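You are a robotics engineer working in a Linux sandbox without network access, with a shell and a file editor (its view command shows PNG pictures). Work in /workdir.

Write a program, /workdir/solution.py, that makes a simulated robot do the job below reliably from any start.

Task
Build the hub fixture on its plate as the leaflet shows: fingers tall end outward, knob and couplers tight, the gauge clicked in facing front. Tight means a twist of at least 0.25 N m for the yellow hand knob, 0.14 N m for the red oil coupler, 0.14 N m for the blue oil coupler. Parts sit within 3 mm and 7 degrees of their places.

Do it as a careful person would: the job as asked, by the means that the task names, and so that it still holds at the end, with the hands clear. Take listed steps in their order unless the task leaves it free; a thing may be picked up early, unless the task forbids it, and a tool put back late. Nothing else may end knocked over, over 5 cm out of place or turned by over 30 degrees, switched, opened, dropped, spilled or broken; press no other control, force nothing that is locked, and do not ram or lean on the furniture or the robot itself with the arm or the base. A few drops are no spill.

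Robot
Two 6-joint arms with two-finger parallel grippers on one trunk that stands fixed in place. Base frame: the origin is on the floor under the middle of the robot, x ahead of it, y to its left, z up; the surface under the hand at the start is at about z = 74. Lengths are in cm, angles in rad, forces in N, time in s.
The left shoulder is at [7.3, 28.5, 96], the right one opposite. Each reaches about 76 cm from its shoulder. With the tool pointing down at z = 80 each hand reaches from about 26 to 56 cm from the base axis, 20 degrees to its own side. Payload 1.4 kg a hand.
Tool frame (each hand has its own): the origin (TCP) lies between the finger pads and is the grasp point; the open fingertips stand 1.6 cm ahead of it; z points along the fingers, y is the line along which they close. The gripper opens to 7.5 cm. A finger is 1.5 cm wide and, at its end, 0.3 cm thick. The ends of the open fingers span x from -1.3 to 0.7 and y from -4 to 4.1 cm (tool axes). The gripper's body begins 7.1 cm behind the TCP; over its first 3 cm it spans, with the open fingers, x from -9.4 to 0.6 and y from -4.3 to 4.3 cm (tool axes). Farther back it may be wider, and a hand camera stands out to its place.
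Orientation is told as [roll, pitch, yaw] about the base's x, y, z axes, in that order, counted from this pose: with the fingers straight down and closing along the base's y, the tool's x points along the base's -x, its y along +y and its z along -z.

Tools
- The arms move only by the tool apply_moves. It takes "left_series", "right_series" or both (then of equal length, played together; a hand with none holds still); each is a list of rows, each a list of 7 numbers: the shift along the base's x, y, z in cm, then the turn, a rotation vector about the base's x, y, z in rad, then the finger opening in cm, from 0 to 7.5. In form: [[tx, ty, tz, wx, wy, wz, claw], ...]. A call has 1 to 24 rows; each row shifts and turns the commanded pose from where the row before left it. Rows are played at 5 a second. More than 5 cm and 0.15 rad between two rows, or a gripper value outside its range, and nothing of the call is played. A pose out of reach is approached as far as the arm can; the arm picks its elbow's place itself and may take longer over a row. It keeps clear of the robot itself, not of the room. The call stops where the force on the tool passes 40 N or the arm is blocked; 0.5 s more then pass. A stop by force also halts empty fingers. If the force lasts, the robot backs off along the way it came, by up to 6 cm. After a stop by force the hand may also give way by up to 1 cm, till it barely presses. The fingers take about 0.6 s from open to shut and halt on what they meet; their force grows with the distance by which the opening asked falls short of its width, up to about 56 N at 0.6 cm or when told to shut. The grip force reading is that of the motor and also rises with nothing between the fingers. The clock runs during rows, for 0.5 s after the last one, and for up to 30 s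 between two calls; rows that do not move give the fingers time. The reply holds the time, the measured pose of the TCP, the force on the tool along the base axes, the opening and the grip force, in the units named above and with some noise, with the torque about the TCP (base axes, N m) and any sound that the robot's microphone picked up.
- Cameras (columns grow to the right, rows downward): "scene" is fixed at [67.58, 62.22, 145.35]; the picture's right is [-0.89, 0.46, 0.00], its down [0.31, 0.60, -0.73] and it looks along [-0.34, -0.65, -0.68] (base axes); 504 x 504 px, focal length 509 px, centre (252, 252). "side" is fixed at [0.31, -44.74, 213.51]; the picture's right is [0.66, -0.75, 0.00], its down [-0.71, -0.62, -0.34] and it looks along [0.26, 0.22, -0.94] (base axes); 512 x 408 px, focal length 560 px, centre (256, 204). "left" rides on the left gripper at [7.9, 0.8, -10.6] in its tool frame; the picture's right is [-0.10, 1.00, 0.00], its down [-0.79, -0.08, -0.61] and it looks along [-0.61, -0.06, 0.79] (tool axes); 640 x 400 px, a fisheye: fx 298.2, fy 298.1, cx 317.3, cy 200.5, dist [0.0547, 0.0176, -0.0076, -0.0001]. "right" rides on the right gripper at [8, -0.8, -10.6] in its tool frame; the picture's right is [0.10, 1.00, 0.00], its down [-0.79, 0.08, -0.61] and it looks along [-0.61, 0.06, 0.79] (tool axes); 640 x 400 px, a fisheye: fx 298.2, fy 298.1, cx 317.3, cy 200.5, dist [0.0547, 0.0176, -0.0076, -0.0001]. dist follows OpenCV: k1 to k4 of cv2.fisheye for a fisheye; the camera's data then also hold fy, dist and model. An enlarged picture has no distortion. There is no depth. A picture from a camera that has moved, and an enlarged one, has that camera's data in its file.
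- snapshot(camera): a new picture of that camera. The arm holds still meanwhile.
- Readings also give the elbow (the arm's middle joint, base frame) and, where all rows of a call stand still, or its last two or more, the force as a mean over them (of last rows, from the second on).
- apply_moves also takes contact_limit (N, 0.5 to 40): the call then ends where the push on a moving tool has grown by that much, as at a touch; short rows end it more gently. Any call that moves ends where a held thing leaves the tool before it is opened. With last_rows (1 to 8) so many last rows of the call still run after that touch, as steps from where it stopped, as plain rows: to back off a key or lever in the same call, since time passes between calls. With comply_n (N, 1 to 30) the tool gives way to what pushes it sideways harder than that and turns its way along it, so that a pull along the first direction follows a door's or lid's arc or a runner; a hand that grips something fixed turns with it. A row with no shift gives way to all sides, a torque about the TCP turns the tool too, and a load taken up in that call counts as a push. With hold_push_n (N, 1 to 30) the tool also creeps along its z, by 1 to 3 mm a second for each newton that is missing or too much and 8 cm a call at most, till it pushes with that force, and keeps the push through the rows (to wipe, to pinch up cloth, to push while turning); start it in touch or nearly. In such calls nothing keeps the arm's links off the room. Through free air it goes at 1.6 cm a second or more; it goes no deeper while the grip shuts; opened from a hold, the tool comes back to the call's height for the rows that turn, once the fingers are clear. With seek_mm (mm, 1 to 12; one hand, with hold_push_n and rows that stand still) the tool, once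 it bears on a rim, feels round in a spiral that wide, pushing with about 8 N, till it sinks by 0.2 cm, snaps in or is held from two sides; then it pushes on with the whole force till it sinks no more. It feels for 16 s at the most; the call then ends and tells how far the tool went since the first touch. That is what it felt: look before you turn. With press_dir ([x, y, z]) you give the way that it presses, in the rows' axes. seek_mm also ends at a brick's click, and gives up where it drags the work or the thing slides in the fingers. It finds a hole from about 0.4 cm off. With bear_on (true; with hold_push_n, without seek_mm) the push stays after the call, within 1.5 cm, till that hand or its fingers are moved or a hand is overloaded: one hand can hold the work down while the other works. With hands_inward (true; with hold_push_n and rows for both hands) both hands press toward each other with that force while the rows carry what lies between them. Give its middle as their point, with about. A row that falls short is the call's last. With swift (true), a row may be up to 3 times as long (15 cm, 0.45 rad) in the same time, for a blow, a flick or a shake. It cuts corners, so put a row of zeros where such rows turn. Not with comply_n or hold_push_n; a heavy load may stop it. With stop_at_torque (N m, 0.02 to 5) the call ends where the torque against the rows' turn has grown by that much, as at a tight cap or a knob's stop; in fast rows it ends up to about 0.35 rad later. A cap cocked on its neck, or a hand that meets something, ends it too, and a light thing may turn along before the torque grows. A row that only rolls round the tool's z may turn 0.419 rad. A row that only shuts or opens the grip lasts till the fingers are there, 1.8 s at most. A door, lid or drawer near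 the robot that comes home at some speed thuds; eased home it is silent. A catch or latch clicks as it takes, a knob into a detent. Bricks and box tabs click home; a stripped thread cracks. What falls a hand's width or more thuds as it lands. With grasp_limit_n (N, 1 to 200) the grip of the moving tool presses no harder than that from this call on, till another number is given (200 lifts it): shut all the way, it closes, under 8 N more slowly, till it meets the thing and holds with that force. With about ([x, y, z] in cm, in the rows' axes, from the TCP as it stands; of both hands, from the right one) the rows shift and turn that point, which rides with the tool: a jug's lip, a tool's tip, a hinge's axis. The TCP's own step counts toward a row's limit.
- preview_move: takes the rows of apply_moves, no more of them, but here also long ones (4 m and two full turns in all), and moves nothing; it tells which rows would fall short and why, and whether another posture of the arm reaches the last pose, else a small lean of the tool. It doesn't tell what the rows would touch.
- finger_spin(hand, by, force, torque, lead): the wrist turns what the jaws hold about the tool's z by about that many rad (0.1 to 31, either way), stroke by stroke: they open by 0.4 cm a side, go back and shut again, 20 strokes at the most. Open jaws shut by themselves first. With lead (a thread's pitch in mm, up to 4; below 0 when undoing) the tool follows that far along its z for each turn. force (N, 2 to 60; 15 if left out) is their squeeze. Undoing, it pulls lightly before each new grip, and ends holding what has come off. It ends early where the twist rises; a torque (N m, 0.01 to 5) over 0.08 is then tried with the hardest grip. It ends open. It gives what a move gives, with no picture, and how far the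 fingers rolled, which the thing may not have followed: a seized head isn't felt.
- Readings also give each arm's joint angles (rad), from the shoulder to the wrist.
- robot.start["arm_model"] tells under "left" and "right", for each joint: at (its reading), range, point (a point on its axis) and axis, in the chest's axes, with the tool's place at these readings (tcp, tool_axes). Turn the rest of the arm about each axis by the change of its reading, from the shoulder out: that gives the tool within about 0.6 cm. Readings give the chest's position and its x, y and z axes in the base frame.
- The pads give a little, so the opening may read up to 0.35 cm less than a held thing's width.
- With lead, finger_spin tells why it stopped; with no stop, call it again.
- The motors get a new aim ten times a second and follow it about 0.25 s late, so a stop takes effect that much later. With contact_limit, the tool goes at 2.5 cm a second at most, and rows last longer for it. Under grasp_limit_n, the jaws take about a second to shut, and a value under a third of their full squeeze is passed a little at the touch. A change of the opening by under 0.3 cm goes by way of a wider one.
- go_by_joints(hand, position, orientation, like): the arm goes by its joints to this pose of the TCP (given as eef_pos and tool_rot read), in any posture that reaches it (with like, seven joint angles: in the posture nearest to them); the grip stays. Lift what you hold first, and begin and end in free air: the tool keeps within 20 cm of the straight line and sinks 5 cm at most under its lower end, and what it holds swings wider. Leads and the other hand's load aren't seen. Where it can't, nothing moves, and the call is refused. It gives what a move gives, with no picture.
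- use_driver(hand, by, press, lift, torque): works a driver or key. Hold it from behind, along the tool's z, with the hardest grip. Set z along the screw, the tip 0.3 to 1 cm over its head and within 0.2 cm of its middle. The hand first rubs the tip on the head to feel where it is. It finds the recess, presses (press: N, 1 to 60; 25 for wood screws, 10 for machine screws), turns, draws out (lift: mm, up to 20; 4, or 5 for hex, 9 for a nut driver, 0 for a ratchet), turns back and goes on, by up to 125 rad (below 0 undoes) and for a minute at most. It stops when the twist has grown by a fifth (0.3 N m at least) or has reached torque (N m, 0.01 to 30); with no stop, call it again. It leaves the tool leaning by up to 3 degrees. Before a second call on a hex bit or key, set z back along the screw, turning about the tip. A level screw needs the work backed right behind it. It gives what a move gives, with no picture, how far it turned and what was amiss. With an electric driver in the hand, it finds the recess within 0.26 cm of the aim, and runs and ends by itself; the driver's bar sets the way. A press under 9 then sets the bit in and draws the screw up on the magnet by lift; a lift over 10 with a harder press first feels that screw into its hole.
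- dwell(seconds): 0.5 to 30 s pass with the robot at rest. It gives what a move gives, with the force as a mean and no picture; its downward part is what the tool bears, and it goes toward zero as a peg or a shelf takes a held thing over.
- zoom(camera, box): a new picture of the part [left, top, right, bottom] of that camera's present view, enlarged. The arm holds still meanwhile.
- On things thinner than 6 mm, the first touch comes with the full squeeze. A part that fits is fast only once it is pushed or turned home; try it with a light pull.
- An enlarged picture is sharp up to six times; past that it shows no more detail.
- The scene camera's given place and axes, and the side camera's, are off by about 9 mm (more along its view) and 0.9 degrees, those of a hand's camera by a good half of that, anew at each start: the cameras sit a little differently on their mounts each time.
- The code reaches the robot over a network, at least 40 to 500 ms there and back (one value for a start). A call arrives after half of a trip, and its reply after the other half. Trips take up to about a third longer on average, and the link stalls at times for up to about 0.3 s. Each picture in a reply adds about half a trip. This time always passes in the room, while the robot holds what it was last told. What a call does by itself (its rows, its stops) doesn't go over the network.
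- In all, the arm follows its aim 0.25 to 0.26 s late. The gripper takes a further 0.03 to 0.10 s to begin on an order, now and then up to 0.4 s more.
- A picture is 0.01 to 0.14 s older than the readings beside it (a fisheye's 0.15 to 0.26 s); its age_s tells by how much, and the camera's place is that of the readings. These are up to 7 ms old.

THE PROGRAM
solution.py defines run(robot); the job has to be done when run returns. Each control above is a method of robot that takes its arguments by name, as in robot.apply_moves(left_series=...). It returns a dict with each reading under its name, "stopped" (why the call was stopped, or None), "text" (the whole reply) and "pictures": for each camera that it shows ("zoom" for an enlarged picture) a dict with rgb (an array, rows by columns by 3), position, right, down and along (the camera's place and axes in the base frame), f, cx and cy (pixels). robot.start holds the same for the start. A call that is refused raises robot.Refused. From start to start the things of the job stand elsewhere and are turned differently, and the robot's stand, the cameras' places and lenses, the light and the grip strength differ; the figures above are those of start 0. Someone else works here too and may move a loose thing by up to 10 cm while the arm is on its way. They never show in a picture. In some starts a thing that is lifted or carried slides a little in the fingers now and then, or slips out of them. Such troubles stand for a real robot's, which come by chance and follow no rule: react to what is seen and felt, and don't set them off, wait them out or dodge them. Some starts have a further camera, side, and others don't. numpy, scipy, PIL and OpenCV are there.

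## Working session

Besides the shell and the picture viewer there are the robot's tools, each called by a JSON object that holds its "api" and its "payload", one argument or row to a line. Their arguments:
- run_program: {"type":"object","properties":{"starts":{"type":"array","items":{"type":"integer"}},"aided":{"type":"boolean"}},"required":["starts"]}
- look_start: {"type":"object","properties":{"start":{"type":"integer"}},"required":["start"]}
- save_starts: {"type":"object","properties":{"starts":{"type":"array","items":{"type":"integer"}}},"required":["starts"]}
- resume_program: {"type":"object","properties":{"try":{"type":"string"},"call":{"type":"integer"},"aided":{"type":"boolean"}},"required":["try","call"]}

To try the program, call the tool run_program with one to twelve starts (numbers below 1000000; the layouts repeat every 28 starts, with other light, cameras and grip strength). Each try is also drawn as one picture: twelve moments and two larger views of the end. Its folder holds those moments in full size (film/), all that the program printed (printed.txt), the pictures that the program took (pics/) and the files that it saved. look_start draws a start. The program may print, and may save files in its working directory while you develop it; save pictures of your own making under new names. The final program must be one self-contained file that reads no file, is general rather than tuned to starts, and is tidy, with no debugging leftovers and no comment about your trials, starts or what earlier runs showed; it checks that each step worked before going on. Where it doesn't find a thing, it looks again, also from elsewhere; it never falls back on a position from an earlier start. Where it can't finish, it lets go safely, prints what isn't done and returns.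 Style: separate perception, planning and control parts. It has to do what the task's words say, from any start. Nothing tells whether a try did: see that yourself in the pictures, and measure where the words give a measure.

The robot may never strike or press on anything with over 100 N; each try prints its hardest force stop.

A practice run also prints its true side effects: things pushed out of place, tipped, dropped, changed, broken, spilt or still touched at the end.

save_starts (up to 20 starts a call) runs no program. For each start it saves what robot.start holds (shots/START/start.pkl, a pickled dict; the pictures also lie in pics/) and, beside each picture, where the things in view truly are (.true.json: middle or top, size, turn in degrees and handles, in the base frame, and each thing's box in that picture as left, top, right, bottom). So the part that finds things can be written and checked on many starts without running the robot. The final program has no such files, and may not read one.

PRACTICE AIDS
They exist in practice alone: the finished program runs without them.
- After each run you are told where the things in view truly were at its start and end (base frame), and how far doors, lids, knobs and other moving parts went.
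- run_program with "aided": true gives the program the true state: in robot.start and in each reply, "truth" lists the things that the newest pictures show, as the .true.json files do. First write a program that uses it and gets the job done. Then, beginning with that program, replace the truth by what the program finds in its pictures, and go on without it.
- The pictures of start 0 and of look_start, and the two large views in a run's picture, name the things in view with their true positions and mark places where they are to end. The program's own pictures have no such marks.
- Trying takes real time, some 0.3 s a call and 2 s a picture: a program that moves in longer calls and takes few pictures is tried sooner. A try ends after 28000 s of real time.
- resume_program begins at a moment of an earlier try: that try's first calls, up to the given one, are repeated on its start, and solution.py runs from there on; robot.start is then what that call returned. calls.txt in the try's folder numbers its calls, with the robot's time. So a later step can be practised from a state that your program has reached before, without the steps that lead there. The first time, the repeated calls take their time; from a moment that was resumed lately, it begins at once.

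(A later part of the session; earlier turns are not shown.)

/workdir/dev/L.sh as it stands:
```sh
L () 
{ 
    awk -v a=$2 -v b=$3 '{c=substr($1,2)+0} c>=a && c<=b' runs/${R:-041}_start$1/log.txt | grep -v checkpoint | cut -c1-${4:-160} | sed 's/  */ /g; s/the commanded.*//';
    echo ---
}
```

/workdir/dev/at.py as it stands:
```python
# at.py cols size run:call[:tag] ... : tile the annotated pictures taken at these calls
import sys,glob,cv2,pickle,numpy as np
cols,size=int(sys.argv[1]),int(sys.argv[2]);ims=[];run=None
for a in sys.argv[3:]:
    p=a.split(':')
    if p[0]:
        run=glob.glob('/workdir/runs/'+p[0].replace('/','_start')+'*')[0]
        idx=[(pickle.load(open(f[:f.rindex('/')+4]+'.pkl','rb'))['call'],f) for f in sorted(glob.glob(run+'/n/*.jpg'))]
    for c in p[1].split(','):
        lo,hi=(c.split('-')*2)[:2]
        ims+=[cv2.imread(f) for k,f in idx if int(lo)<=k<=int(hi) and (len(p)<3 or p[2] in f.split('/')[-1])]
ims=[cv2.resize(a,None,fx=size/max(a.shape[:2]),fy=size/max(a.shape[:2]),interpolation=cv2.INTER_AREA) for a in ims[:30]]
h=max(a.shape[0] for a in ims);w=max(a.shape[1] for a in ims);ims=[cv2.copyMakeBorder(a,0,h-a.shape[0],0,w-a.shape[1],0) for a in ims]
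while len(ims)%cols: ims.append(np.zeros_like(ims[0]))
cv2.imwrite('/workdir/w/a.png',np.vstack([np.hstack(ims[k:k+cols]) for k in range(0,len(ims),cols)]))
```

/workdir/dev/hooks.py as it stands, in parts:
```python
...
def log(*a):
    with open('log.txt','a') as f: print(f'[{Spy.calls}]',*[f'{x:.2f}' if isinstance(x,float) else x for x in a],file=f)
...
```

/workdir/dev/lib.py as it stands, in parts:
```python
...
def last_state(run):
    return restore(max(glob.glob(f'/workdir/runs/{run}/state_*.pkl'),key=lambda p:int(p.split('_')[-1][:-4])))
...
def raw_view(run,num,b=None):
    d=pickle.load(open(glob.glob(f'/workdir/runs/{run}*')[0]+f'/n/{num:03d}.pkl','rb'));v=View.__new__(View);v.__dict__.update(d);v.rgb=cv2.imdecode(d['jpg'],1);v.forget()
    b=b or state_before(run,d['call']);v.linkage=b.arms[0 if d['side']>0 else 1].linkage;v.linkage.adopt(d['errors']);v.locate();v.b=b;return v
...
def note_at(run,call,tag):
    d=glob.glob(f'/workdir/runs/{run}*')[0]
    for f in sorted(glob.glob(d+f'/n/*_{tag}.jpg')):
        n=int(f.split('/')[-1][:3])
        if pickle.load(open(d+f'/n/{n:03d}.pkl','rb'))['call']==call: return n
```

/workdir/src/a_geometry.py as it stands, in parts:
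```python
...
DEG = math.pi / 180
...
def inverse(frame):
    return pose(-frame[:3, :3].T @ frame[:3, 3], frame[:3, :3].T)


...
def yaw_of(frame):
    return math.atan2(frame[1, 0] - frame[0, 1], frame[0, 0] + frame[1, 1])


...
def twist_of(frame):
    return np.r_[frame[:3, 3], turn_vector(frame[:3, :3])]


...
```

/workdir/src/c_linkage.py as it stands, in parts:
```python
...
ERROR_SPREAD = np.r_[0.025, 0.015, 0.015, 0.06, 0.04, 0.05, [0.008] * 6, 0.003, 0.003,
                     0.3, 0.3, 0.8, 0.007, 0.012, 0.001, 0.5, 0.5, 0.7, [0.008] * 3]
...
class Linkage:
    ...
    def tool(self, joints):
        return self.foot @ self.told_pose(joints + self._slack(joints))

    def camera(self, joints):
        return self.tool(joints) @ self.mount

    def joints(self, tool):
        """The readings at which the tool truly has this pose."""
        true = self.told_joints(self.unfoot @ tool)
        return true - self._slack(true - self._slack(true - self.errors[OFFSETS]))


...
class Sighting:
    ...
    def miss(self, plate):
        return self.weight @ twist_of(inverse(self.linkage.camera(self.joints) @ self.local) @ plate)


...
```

```bash
cd /workdir; source dev/L.sh; L 33 152 192 200; python dev/at.py 4 400 041/33:180-192 :235-244; grep -n "seated finger" runs/041_start33/log.txt
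```

```text
[152] after [ 0.08 0.133 -0.189 0.003 -0.006 -0.006] [-2.1, 1.6, -4.0]
[156] base 0.86 249 [-0. 0.023 -0.057 0.001 -0.002 0.001]
[156] seated body 0.86 600 [-0.007 0.005 -0.091 0. 0.003 0.009]
[156] == plan finger 3.67 right 2.98 tilt 0.00 0 up 0.00 roll 0.00 relay [ 50.181 -26.351 74.004] 0.06
[159] refind finger 0.8943953 [-0.091 0.029 -0.001 0.001 0. 0.021]
[159] neighbour finger 0.7012031 [-0.194 0.284 -0.003]
[161] at grasp [-0.187 0.092 0.045] [-0.145 0.478 0.313]
[162] gripped finger 1.18 25.80
[164] held 0.76 89 [ 0.104 -0.05 -0.364] [-0.046 1.375 0.06 ] 1.18
[167] held 0.84 87 [ 0.083 -0.034 -0.105] [-0.099 -0.001 -0.033] 1.18
[168] set down [ 0.004 -0.019 -0.391] [-0.8, -1.3, 2.1]
[171] == plan finger 3.32 left 2.98 tilt 35.00 0.35 up 0.00 roll 0.00 direct [39.405 -9.917 74. ] 0.00
[174] refind finger 0.8211624 [ 0.282 -0.226 0.003 -0.003 0. -0.004]
[174] neighbour spring 0.93209875 [ 0.594 -1.064 -0.013]
[176] at grasp [-0.068 0.019 0.002] [ 0.157 -0.025 0.219]
[177] gripped finger 1.16 25.40
[179] held 0.96 90 [ 0.006 -0.042 0.116] [ 0.116 -0.812 -0.5 ] 1.16
[182] held 0.00 0 [0. 0. 0.] [-0. 0. 0.] 1.16
[182] base 0.64 541 [ 0.081 -0.116 -0.186 0.002 -0.001 0.01 ]
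[183] dab 1.00 [0. 0.] [ 0.157 -0.075 -0.959] [ 0.18 -0.317 0.189] [-5.2, 4.2, -0.6]
[184] after [ 0.153 -0.085 0.022 0.004 -0.007 0.002] [-2.0, 2.3, 2.1]
[188] base 0.40 485 [ 0.159 -0.181 -0.038 -0.007 -0. 0.003]
[188] seated finger 0.00 0 [0. 0. 0. 0. 0. 0.]
[190] base 0.11 522 [ 0.019 0.014 -0.072 -0.001 -0.001 0. ]
[190] seated finger 0.23 88 [ 0.002 0.003 0.088 0.002 0. -0.001]
[192] base 0.51 537 [-0.08 0.106 0.025 0.001 -0. 0.001]
[192] seated finger 0.90 82 [-0.007 0.036 -0.008 -0.007 -0.003 -0.002]
[192] == plan finger 3.61 right 2.98 tilt 35.00 0.35 up 0.00 roll 0.00 direct [ 56.093 -29.493 73.999] 0.10
---
92:[188] seated finger 0.00 0 [0. 0. 0. 0. 0. 0.]
94:[190] seated finger 0.23 88 [ 0.002  0.003  0.088  0.002  0.    -0.001]
96:[192] seated finger 0.90 82 [-0.007  0.036 -0.008 -0.007 -0.003 -0.002]
110:[211] seated finger 0.80 45 [-0.    -0.002 -0.051  0.01  -0.     0.027]
135:[244] seated finger 0.89 28 [ 0.     0.006  0.006 -0.004 -0.     0.003]
216:[378] seated finger 0.78 63 [-0.016 -0.004 -0.277 -0.007 -0.008 -0.026]
239:[412] seated finger 0.92 86 [-0.     0.026  0.043 -0.001 -0.007 -0.005]
266:[449] seated finger 0.97 112 [ 0.002 -0.004  0.182 -0.004  0.012  0.006]
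332:[540] seated finger 0.85 115 [ 0.005 -0.004  0.143 -0.013  0.005  0.019]
409:[641] seated finger 0.90 91 [-0.002 -0.004  0.079 -0.002  0.006  0.003]
```

View /workdir/w/a.png

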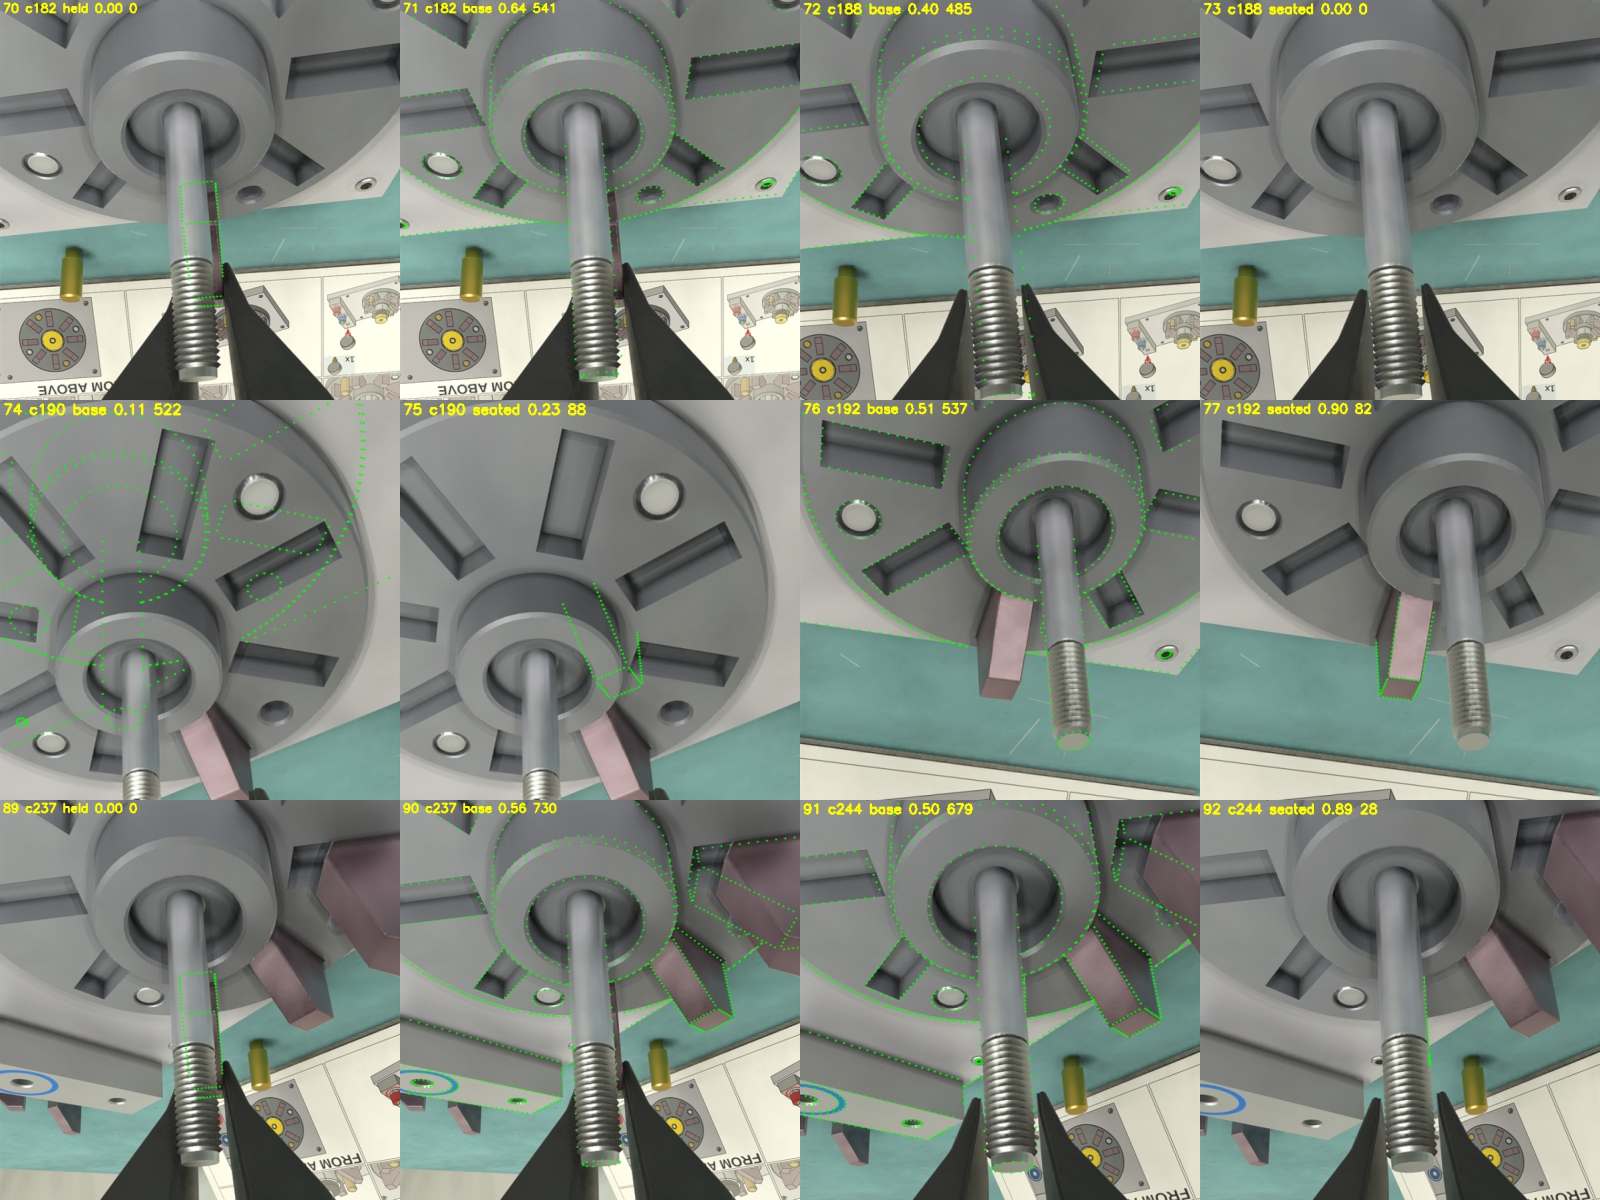

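```bash
cd /workdir; source dev/L.sh; L 33 192 237 200; L 33 259 378 150 | grep -v stir; python dev/at.py 4 400 041/33:203-211 :270,317,359,378,404,412:base :378:seat
```

```text
[192] base 0.51 537 [-0.08 0.106 0.025 0.001 -0. 0.001]
[192] seated finger 0.90 82 [-0.007 0.036 -0.008 -0.007 -0.003 -0.002]
[192] == plan finger 3.61 right 2.98 tilt 35.00 0.35 up 0.00 roll 0.00 direct [ 56.093 -29.493 73.999] 0.10
[195] other 0.6892886 0.7080072 0.12
[195] refind finger 0.6892886 [-0.11 0.309 -0.008 0.002 0.001 0.014]
[195] neighbour finger 0.75210625 [-0.232 0.221 -0.022]
[197] at grasp [ 0.029 0.004 -0.101] [ 0.024 -0.175 0.059]
[198] gripped finger 1.14 27.10
[200] held 0.78 112 [-0.008 -0.008 -0.071] [0.086 0.022 0.404] 1.14
[203] held 0.89 47 [-0.002 -0.003 -0.681] [ 0.028 -0.101 0.153] 1.13
[203] base 0.63 568 [-0.077 0.25 -0.072 -0. 0. 0.008]
[204] dab 1.00 [0. 0.] [ 0.352 0.137 -0.491] [-0.145 -0.5 0.012] [3.3, 3.5, -0.2]
[207] after [ 1.205 -0.05 0.442 -0.003 -0.051 0.007] [0.3, 0.4, 1.4]
[211] base 0.62 335 [ 0.064 0.3 -0.057 -0.005 0.005 0.009]
[211] seated finger 0.80 45 [-0. -0.002 -0.051 0.01 -0. 0.027]
[211] == plan finger 3.31 right 2.98 tilt 0.00 0 up 0.00 roll 0.00 relay [ 44.085 -22.517 73.998] 0.06
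[213] refind finger 0.8946625 [-0.04 -0.262 -0. 0.001 0. 0.021]
[213] neighbour finger 0.778639 [ 0.041 -0.221 -0.017]
[215] at grasp [-0.106 -0.01 -0.312] [-0.173 -0.65 0.127]
[216] at grasp [-0.066 -0.084 -0.051] [ 0.123 -0.337 -0.037]
[217] gripped finger 1.17 25.70
[219] held 0.84 85 [ 0.086 0.042 -0.069] [-0.095 -0.738 -0.101] 1.17
[222] held 0.73 84 [ 0.128 -0.058 -0.336] [-0.131 1.498 -0.07 ] 1.17
[223] set down [ 0.027 0.231 -0.339] [0.9, 0.1, 2.5]
[226] == plan finger 3.06 left 2.98 tilt 35.00 0.35 up 0.00 roll 0.00 direct [39.391 -9.632 74. ] 0.00
[229] other 0.70384413 0.8310476 0.15
[229] refind finger 0.8310476 [ 0.402 -0.235 0.002 -0.002 0.001 0.005]
[229] neighbour spring 0.94135803 [ 0.029 -0.025 -0.01 ]
[231] at grasp [-0.161 0.031 -0.022] [0.015 0.049 0.102]
[232] gripped finger 1.17 26.00
[234] held 0.97 93 [ 0.011 -0.021 0.118] [ 0.1 -0.613 -0.414] 1.17
[237] held 0.00 0 [0. 0. 0.] [ 0. -0. 0.] 1.17
[237] base 0.56 730 [ 0.067 -0.247 -0.128 -0.004 -0.002 -0. ]
---
[259] == plan finger 1.62 left 2.98 tilt 20.00 0 up 0.00 roll 0.00 direct [39.413 -9.907 74. ] 0.00
[262] refind finger 0.9283334 [-0.377 0.177 0.008 0. 0.001 -0.016]
[262] neighbour spring 0.97018635 [-0.693 0.137 -0.012]
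[264] at grasp [-0.041 -0.096 -0.065] [-0.035 -0.029 -0.131]
[265] gripped finger 1.17 25.60
[267] held 1.00 72 [-0.013 0.022 -0.027] [-0.082 0.026 0.019] 1.17
[270] held 0.92 62 [-0.033 -0.033 0.035] [-0.142 0.494 0.082] 1.17
[270] base 0.21 716 [-0.147 -0.051 0.018 0. 0.003 -0.001]
[271] dab 1.00 [0. 0.] [ 0.008 -0.171 -0.37 ] [-0.197 0.401 -0.286] [-1.2, 0.5, 2.4]
[273] dab 1.00 [-0. 0.] [-0.169 -0.078 -0.365] [ 0.132 0.165 -0.304] [1.1, -0.3, 2.3]
[275] dab 1.00 [ 0.006 -0.07 ] [-0.002 -0.082 -0.408] [ 0.253 0.178 -0.115] [-3.0, 1.7, 4.2]
[277] dab 1.00 [0.06 0.079] [ 0.019 -0.084 -0.385] [ 0.13 0.171 -0.191] [1.4, 1.0, 2.5]
[282] held 0.96 71 [-0.008 0.038 -0.174] [-0.053 0.755 0.043] 1.17
[282] base 0.35 768 [-0.293 -0.034 -0.107 0.001 0. 0.001]
[283] dab 1.00 [-0.119 -0.021] [-0.136 -0.052 -0.582] [-0.225 -0.116 -0.093] [0.4, 0.8, 2.0]
[286] after [-0.474 -0.802 0.464 -0.026 0.036 0.003] [1.9, 0.8, 4.3]
[290] held 0.97 71 [-0.001 0.005 -0.017] [-0.085 0.072 0.017] 1.17
[290] base 0.45 773 [-0.313 -0.068 -0.021 -0.001 -0.003 -0.006]
[291] dab 1.00 [0.174 0.064] [ 0.319 0.119 -0.547] [-0.395 0.055 0.054] [0.3, 0.2, 0.8]
[294] after [-0.297 -0.74 0.469 -0.024 0.033 -0.002] [-0.1, 0.9, 1.2]
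[295] !! the finger does not go in
[298] held 0.99 71 [ 0.003 0.008 -0.013] [-0.036 -0.077 0.002] 1.17
[301] held 1.00 71 [-0.002 -0.008 0.043] [-0.025 -0.352 0.001] 1.17
[302] set down [ 0.186 0.075 -0.342] [0.9, 1.1, 1.2]
[306] == plan finger 2.22 left 2.98 tilt 20.00 0.35 up 0.00 roll 0.00 direct [44.461 39.973 74. ] 0.00
[308] refind finger 0.9379338 [ 0.121 0.071 -0.004 0.001 0. -0.015]
[310] at grasp [-0.006 -0.039 -0.016] [-0.039 -0.263 -0.065]
[311] gripped finger 1.16 25.90
[313] held 0.89 81 [-0.021 -0.075 -0.347] [ 0.023 -0.168 0.045] 1.16
[316] held 0.96 81 [-0.005 -0.05 -0.012] [ 0.059 1.145 -0.018] 1.16
[316] base 0.23 788 [-0.242 -0.016 -0.116 -0.001 0.002 0.004]
[317] dab 1.00 [0. 0.] [ 0.005 0.111 -0.565] [-0.015 0.066 -0.119] [0.6, 0.8, 0.4]
[320] after [-0.562 -0.69 0.451 -0.024 0.038 0.002] [-4.4, 2.6, 3.2]
[324] held 0.98 81 [-0.006 -0.052 0.001] [0.017 1.267 0.001] 1.16
[324] base 0.30 786 [-0.275 -0.065 -0.137 0.001 0.001 0.001]
[325] dab 1.00 [-0.119 -0.021] [-0.019 0.044 -0.562] [-0.162 -0.015 -0.018] [-3.2, 1.0, 1.5]
[328] after [-0.531 -0.67 0.509 -0.027 0.039 -0.002] [3.9, 0.2, 2.9]
[332] held 0.96 81 [-0.009 -0.051 0.004] [-0.004 1.18 0.009] 1.16
[332] base 0.31 781 [-0.269 -0.035 -0.157 0. -0.001 0.001]
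[333] dab 1.00 [0.174 0.064] [ 0.165 -0.023 -0.53 ] [-0.155 0.112 -0.167] [0.1, 0.8, 1.3]
[336] after [-0.707 -0.783 0.507 -0.028 0.041 0.001] [1.7, 1.0, 2.7]
[337] !! the finger does not go in
[340] held 0.98 81 [-0.008 -0.041 0.005] [0.007 0.843 0.013] 1.16
[343] held 0.68 78 [ 0.002 0.038 -0.263] [ 0.051 -0.8 -0.034] 1.16
[344] set down [ 0.045 0.015 -0.308] [-0.3, 0.3, 1.6]
[348] == plan finger 2.27 left 2.98 tilt 20.00 0 up 0.00 roll 0.00 direct [44.296 39.914 74. ] 0.00
[350] refind finger 0.9726499 [-0.012 -0.057 -0.004 0.001 0. -0.003]
[352] at grasp [-0.079 0.155 -0.073] [ 0.078 0.417 -0.068]
[353] gripped finger 1.15 25.70
[355] held 0.99 68 [ 0.007 0.031 -0.121] [-0.007 -0.519 -0.039] 1.15
[358] held 0.94 68 [ 0. 0.026 -0.1 ] [ 0.042 -0.397 -0.043] 1.15
[358] base 0.29 785 [-0.275 -0.081 -0.088 -0.002 0.001 0.003]
[359] dab 1.00 [0. 0.] [ 0.161 0.062 -0.268] [-0.355 0.056 0.197] [-0.7, 0.4, 2.5]
[361] dab 1.00 [-0. 0.] [-0.05 0.006 -0.274] [-0.296 0.072 0.235] [-2.4, 0.6, 2.0]
[363] dab 1.00 [ 0.006 -0.07 ] [-0.039 -0.025 -0.287] [ 0.218 -0.212 0.216] [-1.7, -0.2, 2.4]
[365] dab 1.00 [0.06 0.079] [ 0.162 -0.104 -0.297] [-0.357 0.063 0.084] [-4.3, 1.0, 2.6]
[370] held 0.98 63 [ 0.004 0.064 -0.38 ] [-0.007 0.786 0.035] 1.15
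[370] base 0.32 771 [-0.277 -0.044 -0.065 -0.001 0.004 -0.003]
[371] dab 1.00 [-0.119 -0.021] [ 0.001 -0.161 -0.57 ] [-0.137 -0.041 -0.041] [-5.0, 1.6, 1.4]
[374] after [-0.745 -0.744 0.435 -0.025 0.037 0. ] [-2.8, 2.1, 4.3]
[378] base 0.67 589 [-0.171 -0.114 -0.248 -0.005 0.001 -0.005]
[378] seated finger 0.78 63 [-0.016 -0.004 -0.277 -0.007 -0.008 -0.026]
[378] == plan finger 1.88 right 2.98 tilt 0.00 0 up 0.00 roll 0.00 relay [ 48.523 -31.806 73.99 ] 0.05
---
```

View /workdir/w/a.png

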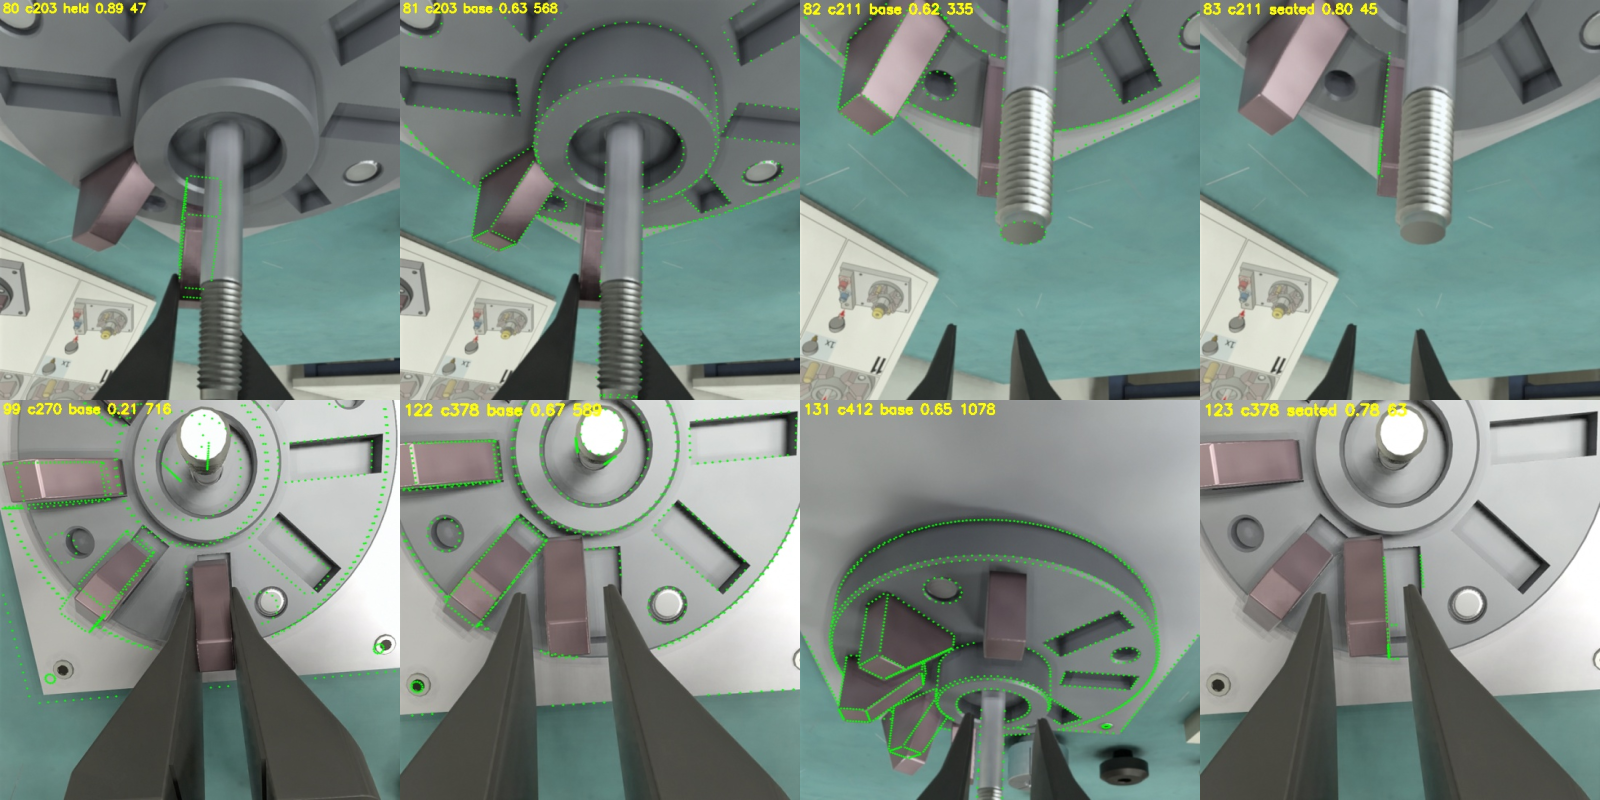

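```bash
cd /workdir; cat src/c_linkage.py; cat dev/lib.py; grep -l preview dev/*.py w/*.py
```

```text
# =============================================================================
# The arm's linkage, and what its readings leave out
# =============================================================================

TOOL_DOWN = np.diag([-1.0, 1.0, -1.0])
UPPER_ARM, FOREARM, FOREARM_BEND = 26.4, math.hypot(24.5, 6), math.atan2(6, 24.5)
WRIST_LINK, WRIST_TO_TCP = 7.42, np.array([4.4, 0.0, 16.61])
JOINT_LOW = np.array([-2.0, -1.53, FOREARM_BEND + 0.25, -1.535, 0.04, -2.059])
JOINT_HIGH = np.array([2.2, 2.05, 2.9, 1.535, 3.10, 2.059])
JOINT_STIFFNESS = np.array([80.0, 80.0, 80.0, 10.0, 10.0, 10.0])
JOINT_MIDDLE = np.array([0.5, 0.4, 1.5, 1.0, 1.57, 0.0])

OFFSETS, GAINS, PLAY, FOOT, MOUNT = slice(0, 6), slice(6, 12), slice(12, 14), slice(14, 20), slice(20, 26)
ERROR_SPREAD = np.r_[0.025, 0.015, 0.015, 0.06, 0.04, 0.05, [0.008] * 6, 0.003, 0.003,
                     0.3, 0.3, 0.8, 0.007, 0.012, 0.001, 0.5, 0.5, 0.7, [0.008] * 3]
UNEXPLAINED = np.array([0.05] * 3 + [0.002] * 3)


class Linkage:
    """Maps joint readings to the pose that the robot tells, and to the pose that the tool truly has."""

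    def __init__(self, side, told_mount):
        self.mirror = 1.0 if side == "right" else -1.0
        self.shoulder = np.array([6.0, -30.0 * self.mirror, 96.0])
        self.told_mount = told_mount
        self.mount_information, self.mount_seen = np.zeros((6, 6)), np.zeros(6)
        self.adopt(np.zeros(len(ERROR_SPREAD)))

    def adopt(self, errors):
        self.errors = errors
        self.mount = self.told_mount @ twist(errors[MOUNT])
        self.foot = pose(self.shoulder) @ twist(errors[FOOT]) @ pose(-self.shoulder)
        self.unfoot = inverse(self.foot)

    def told_pose(self, joints):
        upper, fore, link = joints[1], joints[1] + joints[2] - FOREARM_BEND, joints[1:4].sum()
        out = 2 + UPPER_ARM * math.sin(upper) + FOREARM * math.sin(fore) + WRIST_LINK * math.sin(link)
        up = UPPER_ARM * math.cos(upper) + FOREARM * math.cos(fore) + WRIST_LINK * math.cos(link)
        heading = about_z(self.mirror * joints[0])
        rotation = (heading @ about_y(link - math.pi) @ about_x(self.mirror * (math.pi / 2 - joints[4]))
                    @ about_z(-self.mirror * joints[5]) @ TOOL_DOWN)
        return pose(self.shoulder + heading @ (out, 0, up) + rotation @ WRIST_TO_TCP, rotation)

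    def told_joints(self, tool):
        """The joints for a told pose; an arm that is too short comes out stretched."""
        x, y, z = tool[:3, 3] - tool[:3, :3] @ WRIST_TO_TCP - self.shoulder
        heading = math.atan2(y, x)
        wrist = about_z(-heading) @ tool[:3, :3] @ TOOL_DOWN
        pitch, roll = math.atan2(wrist[0, 2], wrist[2, 2]), math.asin(min(1, max(-1, -wrist[1, 2])))
        out, up = math.hypot(x, y) - 2 + WRIST_LINK * math.sin(pitch), z + WRIST_LINK * math.cos(pitch)
        fold = (out * out + up * up - UPPER_ARM ** 2 - FOREARM ** 2) / (2 * UPPER_ARM * FOREARM)
        fold = math.acos(min(1, max(-1, fold)))
        upper = math.atan2(out, up) - math.atan2(FOREARM * math.sin(fold), UPPER_ARM + FOREARM * math.cos(fold))
        elbow = fold + FOREARM_BEND
        return np.array([self.mirror * heading, upper, elbow, pitch + math.pi - upper - elbow,
                         math.pi / 2 - self.mirror * roll, -self.mirror * math.atan2(wrist[1, 0], wrist[1, 1])])

    def limbs(self, joints):
        """Middles of balls of about 5 cm radius that hold the forearm and the wrist."""
        upper, fore, link = (np.array([math.sin(angle), 0, math.cos(angle)])
                             for angle in (joints[1], joints[1] + joints[2] - FOREARM_BEND, joints[1:4].sum()))
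        balls = [UPPER_ARM * upper + share / 3 * FOREARM * fore for share in range(4)]
        balls += [balls[3] + WRIST_LINK * link + back * np.array([-link[2], 0, link[0]]) for back in (0, 5)]
        return self.shoulder + (np.array(balls) + (2, 0, 0)) @ about_z(self.mirror * joints[0]).T

    def give(self, joints, point, force):
        """How far the joint commands must lead for a point of the tool to exert a force (N)."""
        here = carry(self.told_pose(joints), point)
        levers = np.array([carry(self.told_pose(joints + step), point) - here for step in 1e-4 * np.eye(6)]) / 1e-2
        return levers @ force / JOINT_STIFFNESS

    def _slack(self, joints):
        """How far each joint truly stands from its reading; the wrist's play follows the hand's weight."""
        pitch, roll = joints[1:4].sum() - math.pi, joints[4] - math.pi / 2
        loads = np.array([math.sin(pitch), math.sin(roll) * math.cos(pitch)])
        slack = self.errors[OFFSETS] + self.errors[GAINS] * (joints - JOINT_MIDDLE)
        slack[3:5] += self.errors[PLAY] * np.tanh(loads / 0.05)
        return slack

    def tool(self, joints):
        return self.foot @ self.told_pose(joints + self._slack(joints))

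    def camera(self, joints):
        return self.tool(joints) @ self.mount

    def joints(self, tool):
        """The readings at which the tool truly has this pose."""
        true = self.told_joints(self.unfoot @ tool)
        return true - self._slack(true - self._slack(true - self.errors[OFFSETS]))


def joint_margin(joints):
    return min((joints - JOINT_LOW).min(), (JOINT_HIGH - joints).min())


class Sighting:
    """The plate's pose in a hand camera's frame, with the joint readings at that moment."""

    def __init__(self, linkage, joints, local, information):
        self.linkage, self.joints, self.local = linkage, joints, local
        doubt = np.linalg.inv(information + 1e-3 * np.eye(6)) + np.diag(UNEXPLAINED ** 2)
        self.weight = np.linalg.cholesky(np.linalg.inv(doubt)).T

    def miss(self, plate):
        return self.weight @ twist_of(inverse(self.linkage.camera(self.joints) @ self.local) @ plate)


def calibrate(linkages, sightings, plate, rounds=3):
    """Adjust the linkages' errors and the plate's place until all sightings agree; gives the plate."""
    size, nudge = len(ERROR_SPREAD), 1e-5
    for _ in range(rounds):
        normal, pull = 1e-3 * np.eye(len(linkages) * size + 3), np.zeros(len(linkages) * size + 3)
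        for index, linkage in enumerate(linkages):
            own, errors = np.arange(index * size, (index + 1) * size), linkage.errors
            normal[own, own] += ERROR_SPREAD ** -2
            pull[own] -= errors / ERROR_SPREAD ** 2
            normal[np.ix_(own[MOUNT], own[MOUNT])] += linkage.mount_information
            pull[own[MOUNT]] += linkage.mount_information @ (linkage.mount_seen - errors[MOUNT])
            seen = [sighting for sighting in sightings if sighting.linkage is linkage]
            if not seen:
                continue
            misses = np.array([sighting.miss(plate) for sighting in seen])
            columns = []
            for step in nudge * np.eye(size + 3):
                linkage.adopt(errors + step[:size])
                moved = plate @ upright(step[-3], step[-2], 0, step[-1])
                columns.append((np.array([sighting.miss(moved) for sighting in seen]) - misses).ravel() / nudge)
            linkage.adopt(errors)
            squares = (misses ** 2).sum(axis=1)
            weights = np.repeat(1 / (1 + squares / max(12, 2 * np.median(squares))), 6)
            slopes, used = np.array(columns), np.r_[own, -3, -2, -1]
            normal[np.ix_(used, used)] += (slopes * weights) @ slopes.T
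            pull[used] -= (slopes * weights) @ misses.ravel()
        step = np.linalg.solve(normal, pull)
        for index, linkage in enumerate(linkages):
            linkage.adopt(linkage.errors + step[index * size:(index + 1) * size])
        plate = plate @ upright(step[-3], step[-2], 0, step[-1])
    return plate


import glob,os,sys,pickle,json,time
exec(''.join(open(f).read() for f in sorted(glob.glob('/workdir/src/*.py'))+['/workdir/dev/hooks.py']))
def load_pic(path):
    p=json.load(open(path+'.json'));p['rgb']=cv2.imread(path+'.png')[...,::-1];return p
def overlay(view,items,scale=1,others=(),img=None):
    im=cv2.resize(view.rgb[...,::-1],None,fx=scale,fy=scale,interpolation=cv2.INTER_CUBIC) if img is None else img
    for k,(shape,frame) in enumerate(items):
        _,px,_,_=seen_edges(view,shape,inverse(view.frame)@frame,others)
        for p in (px+0.5)*scale-0.5: cv2.circle(im,(int(round(p[0]*16)),int(round(p[1]*16))),12,[(0,255,0),(0,0,255),(255,0,255),(0,255,255)][k%4],-1,cv2.LINE_AA,4)
    return im
def tile(ims,out,cols=3,size=None):
    if size: ims=[cv2.resize(a,None,fx=size/max(a.shape[:2]),fy=size/max(a.shape[:2]),interpolation=cv2.INTER_AREA) for a in ims]
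    h=max(a.shape[0] for a in ims);w=max(a.shape[1] for a in ims)
    ims=[cv2.copyMakeBorder(a,0,h-a.shape[0],0,w-a.shape[1],0) for a in ims]
    while len(ims)%cols: ims.append(np.zeros_like(ims[0]))
    cv2.imwrite(out,np.vstack([np.hstack(ims[k:k+cols]) for k in range(0,len(ims),cols)]))
def label(im,t): cv2.putText(im,str(t),(4,16),0,0.5,(0,255,255),1);return im
def load_log(path):
    d=pickle.load(open(path,'rb'));Ls={}
    for k,x in d['links'].items(): L=Linkage.__new__(Linkage);L.__dict__.update(x);Ls[k]=L
    V=[]
    for t,x in d['views']:
        x.pop('tone',None);v=View.__new__(View);v.__dict__.update(x);v.linkage=Ls[v.side];v.locate();v.tag=t;v.forget();V.append(v)
    d['V']=V;d['L']=Ls;return d
def last_state(run):
    return restore(max(glob.glob(f'/workdir/runs/{run}/state_*.pkl'),key=lambda p:int(p.split('_')[-1][:-4])))
def pic_view(run,num,w,side=None):
    f=glob.glob(f'/workdir/runs/{run}/pics/{num:03d}_*.png')[0][:-4];p=load_pic(f);v=View(p)
    arms=[a for a in w.arms if side in (None,a.side)]
    if f.split('_')[-1] in ('left','right'): arms=[a for a in w.arms if a.side==f.split('_')[-1]]
    a=max(arms,key=lambda a:-np.abs(a.linkage.told_pose(a.linkage.told_joints(v.given@inverse(a.linkage.told_mount)))@a.linkage.told_mount-v.given).max()+0.01*joint_margin(a.linkage.told_joints(v.given@inverse(a.linkage.told_mount))))
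    v.linkage=a.linkage;v.joints=a.linkage.told_joints(v.given@inverse(a.linkage.told_mount));v.table_hues=table_hues(v,a.table_hues);v.locate();return v

def raw_view(run,num,b=None):
    d=pickle.load(open(glob.glob(f'/workdir/runs/{run}*')[0]+f'/n/{num:03d}.pkl','rb'));v=View.__new__(View);v.__dict__.update(d);v.rgb=cv2.imdecode(d['jpg'],1);v.forget()
    b=b or state_before(run,d['call']);v.linkage=b.arms[0 if d['side']>0 else 1].linkage;v.linkage.adopt(d['errors']);v.locate();v.b=b;return v
def state_before(run,call):
    fs=sorted(glob.glob(glob.glob(f'/workdir/runs/{run}*')[0]+'/state_*.pkl'),key=lambda p:int(p.split('_')[-1][:-4]))
    return restore(([f for f in fs if int(f.split('_')[-1][:-4])<call] or fs[:1])[-1])
def note_at(run,call,tag):
    d=glob.glob(f'/workdir/runs/{run}*')[0]
    for f in sorted(glob.glob(d+f'/n/*_{tag}.jpg')):
        n=int(f.split('/')[-1][:3])
        if pickle.load(open(d+f'/n/{n:03d}.pkl','rb'))['call']==call: return n
```

```bash
cd /workdir/w; cat > c1.py <<'E'
exec(open('/workdir/dev/lib.py').read())
import re
for run in sorted(glob.glob('/workdir/runs/041_*')):
    r=run.split('/')[-1];b=last_state(r);pl=b.scene.plate
    out=[]
    for a in b.arms:
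        S=[s for s in b.sightings if s.linkage is a.linkage]
        out.append(a.side[0]+' '+' '.join(f'{(s.miss(pl)**2).sum():.0f}' for s in S))
    B=[(float(m[0]),np.linalg.norm([float(x) for x in m[1].split()][:3])) for m in re.findall(r'\] base (\S+) \d+ \[(.*?)\]',open(run+'/log.txt').read())];B=np.array(B)
    print(r,np.round(pl[:2,3],2),round(yaw_of(pl)/DEG,1),out,'base sup<.45:',(B[:,0]<.45).sum(),len(B),'shift',np.percentile(B[:,1],[50,90,100]).round(2))
E
python c1.py; cd ..; python dev/at.py 4 400 041/33:0-60:plate
```

```text
041_start33 [54.07  1.27] -3.3 ['r 1 12 3 4 4 9 2 16 2', 'l 2 21 4 27 1 412 7 16 8'] base sup<.45: 10 56 shift [0.23 0.32 0.44]
041_start49 [58.87  9.23] -0.0 ['r 2 1 5 7 2 5 2 11 3', 'l 2 3 1 5 3 7 2 2 3'] base sup<.45: 1 30 shift [0.17 0.28 0.33]
041_start50 [ 42.43 -21.23] -0.0 ['r 2 1 4 4 1 3 1 2 3', 'l 6 6 6 6 13 2 0 0 0'] base sup<.45: 0 40 shift [0.12 0.17 0.2 ]
041_start57 [ 41.81 -17.01] -1.2 ['r 2 2 3 3 1 5 2 1 5', 'l 13 3 4 1 4 2 6 1 2'] base sup<.45: 0 40 shift [0.17 0.23 0.27]
041_start60 [53.32  4.38] 0.5 ['r 2 7 2 2 6 5 1 2 2', 'l 2 16 1 1 1 5 3 3 1'] base sup<.45: 0 43 shift [0.16 0.26 0.35]
041_start62 [ 37.36 -10.21] 1.8 ['r 2 5 2 5 4 3 2 2 2', 'l 2 8 3 3 7 1 3 2 3'] base sup<.45: 0 2 shift [0.07 0.08 0.09]
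041_start63 [47.21 -0.98] -0.5 ['r 4 7 8 2 1 16 1 5 2', 'l 5 11 1 1 5 6 3 7 2'] base sup<.45: 1 45 shift [0.19 0.27 0.34]
041_start65 [57.2  -9.95] 1.4 ['r 2 0 5 5 1 6 1 14 3', 'l 2 14 4 7 8 15 4 25 6'] base sup<.45: 0 49 shift [0.18 0.25 0.3 ]
041_start69 [58.66  7.6 ] -1.4 ['r 2 12 10 17 8 2 2 1 45', 'l 5 15 4 15 4 7 1 3 25'] base sup<.45: 0 34 shift [0.23 0.34 0.39]
041_start72 [ 46.52 -20.96] 0.5 ['r 3 0 4 2 1 8 1 3 3', 'l 3 9 6 1 17 4 0 0 1'] base sup<.45: 0 32 shift [0.14 0.2  0.28]
041_start75 [58.97 -2.02] -0.9 ['r 1 3 1 1 3 7 1 2 2', 'l 18 6 8 1 10 9 2 1 126'] base sup<.45: 1 47 shift [0.2  0.31 0.34]
041_start81 [52.95 -4.92] 1.5 ['r 0 6 3 6 3 8 2 18 3', 'l 7 12 5 14 6 5 2 15 5'] base sup<.45: 0 40 shift [0.21 0.31 0.37]
```

```bash
cd /workdir/w; cat > c2.py <<'E'
exec(open('/workdir/dev/lib.py').read())
run='041_start33'
for call in (182,188,190,192,237,244,270,282,378):
    n=note_at(run,call,'base');v=raw_view(run,n);print(call,v.side,v.joints,'pitch',(v.joints[1:4].sum()-math.pi).round(3),'tool',v.linkage.tool(v.joints)[:3,3])
b=v.b;pl=b.scene.plate
for a in b.arms: print(a.side,(a.linkage.errors/ERROR_SPREAD).round(1))
for s in b.sightings: print(s.linkage.mirror,s.joints,(s.joints[1:4].sum()-math.pi).round(3),twist_of(inverse(s.linkage.camera(s.joints)@s.local)@pl),(s.miss(pl)**2).sum().round())
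E
python c2.py; sed -n 186,193p ../runs/041_start33/calls.txt
```

```text
182 -1.0 [0.504 1.159 0.731 0.823 1.845 0.4  ] pitch -0.429 tool [58.621  0.971 81.99 ]
188 -1.0 [0.511 1.236 0.565 0.927 1.86  0.416] pitch -0.414 tool [58.909  0.568 82.238]
190 -1.0 [ 0.465  0.825  0.971  1.     1.583 -0.   ] pitch -0.346 tool [52.501  4.061 90.908]
192 -1.0 [0.667 0.899 0.847 1.081 2.101 0.869] pitch -0.315 tool [51.178 -1.711 91.665]
237 -1.0 [ 0.49   1.137  0.771  0.764  1.408 -0.27 ] pitch -0.469 tool [57.25  -2.356 82.221]
244 -1.0 [ 0.486  1.134  0.744  0.793  1.398 -0.263] pitch -0.471 tool [57.311 -2.366 83.121]
270 -1.0 [0.232 1.134 0.884 1.163 1.238 1.799] pitch 0.04 tool [53.985  6.144 80.4  ]
282 -1.0 [0.234 1.092 0.891 1.162 1.25  1.803] pitch 0.004 tool [54.566  6.093 82.257]
378 -1.0 [0.234 1.119 0.78  1.239 1.219 1.805] pitch -0.004 tool [55.177  5.459 84.06 ]
right [-2.3  0.7 -0.7  0.6  0.4 -1.  -1.6  0.3  0.2 -0.9  0.7  0.  -0.  -0.7  0.8  0.7  0.2 -0.3  0.  -0.1 -0.2 -1.  -0.   1.   1.   1. ]
left [ 1.6  0.8 -1.4 -1.5 -0.1  0.  -1.3  0.2  0.2  0.1  0.8 -0.1  2.8 -0.1 -0.8 -0.7  0.4 -0.5  0.5 -0.1 -0.7  0.1  0.2 -0.2  1.1  0.4]
1.0 [0.569 0.467 1.197 1.236 1.633 0.256] -0.241 [ 0.011  0.04   0.027 -0.     0.001 -0.001] 1.0
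1.0 [0.584 0.706 0.958 1.13  1.56  0.034] -0.348 [ 0.098 -0.128  0.039 -0.001  0.002 -0.005] 12.0
1.0 [ 0.524  0.982  0.626  1.287  1.333 -0.752] -0.247 [-0.08   0.042  0.019 -0.     0.001  0.002] 3.0
1.0 [ 0.772  0.908  0.897  1.226  1.758 -1.839] -0.111 [ 0.093  0.008 -0.032 -0.    -0.    -0.002] 4.0
1.0 [ 0.484  0.642  1.335  0.736  1.293 -0.502] -0.428 [-0.01   0.066 -0.037 -0.    -0.001  0.004] 4.0
1.0 [0.597 0.922 0.797 1.072 1.558 0.065] -0.35 [ 0.095 -0.089  0.072  0.003  0.002 -0.001] 9.0
1.0 [0.702 0.702 1.236 0.779 1.831 0.642] -0.424 [-0.027 -0.034 -0.054  0.     0.     0.001] 2.0
1.0 [0.646 0.97  0.641 1.232 1.728 0.625] -0.298 [-0.168  0.112  0.073 -0.002 -0.     0.002] 16.0
1.0 [0.258 1.006 0.651 1.386 1.169 1.841] -0.099 [-0.019 -0.029 -0.046 -0.    -0.001 -0.002] 2.0
-1.0 [0.594 0.608 1.011 1.221 1.565 0.005] -0.302 [ 0.039  0.041 -0.022  0.     0.003 -0.   ] 2.0
-1.0 [ 0.571  0.853  0.717  1.357  1.578 -0.015] -0.215 [-0.145 -0.179  0.009 -0.002 -0.001 -0.002] 21.0
-1.0 [0.721 0.954 0.787 1.223 1.954 0.863] -0.177 [ 0.051  0.074 -0.052  0.    -0.002  0.001] 4.0
-1.0 [0.167 1.095 0.601 1.46  1.019 1.718] 0.014 [-0.221  0.034  0.003 -0.002 -0.01   0.003] 27.0
-1.0 [0.678 0.821 1.052 0.977 1.853 0.581] -0.291 [ 0.045  0.011 -0.028  0.001  0.     0.   ] 1.0
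-1.0 [0.561 0.937 0.589 1.405 1.576 0.004] -0.211 [ 0.468 -0.518  0.692 -0.013 -0.02  -0.001] 412.0
-1.0 [ 0.39   0.593  1.535  0.593  1.188 -0.581] -0.422 [ 0.014 -0.021  0.072  0.003  0.007 -0.003] 7.0
-1.0 [ 0.402  0.893  0.853  1.182  1.199 -0.884] -0.213 [0.024 0.223 0.078 0.003 0.005 0.006] 16.0
-1.0 [ 0.819  1.083  0.657  1.389  1.949 -1.865] -0.013 [ 0.047 -0.096 -0.026  0.001 -0.007 -0.002] 8.0
186 378.4 s apply_moves
187 380.2 s apply_moves
188 380.5 s zoom
189 382.8 s apply_moves
190 383.1 s zoom
191 386.5 s apply_moves
192 386.8 s zoom
193 392.7 s apply_moves
```

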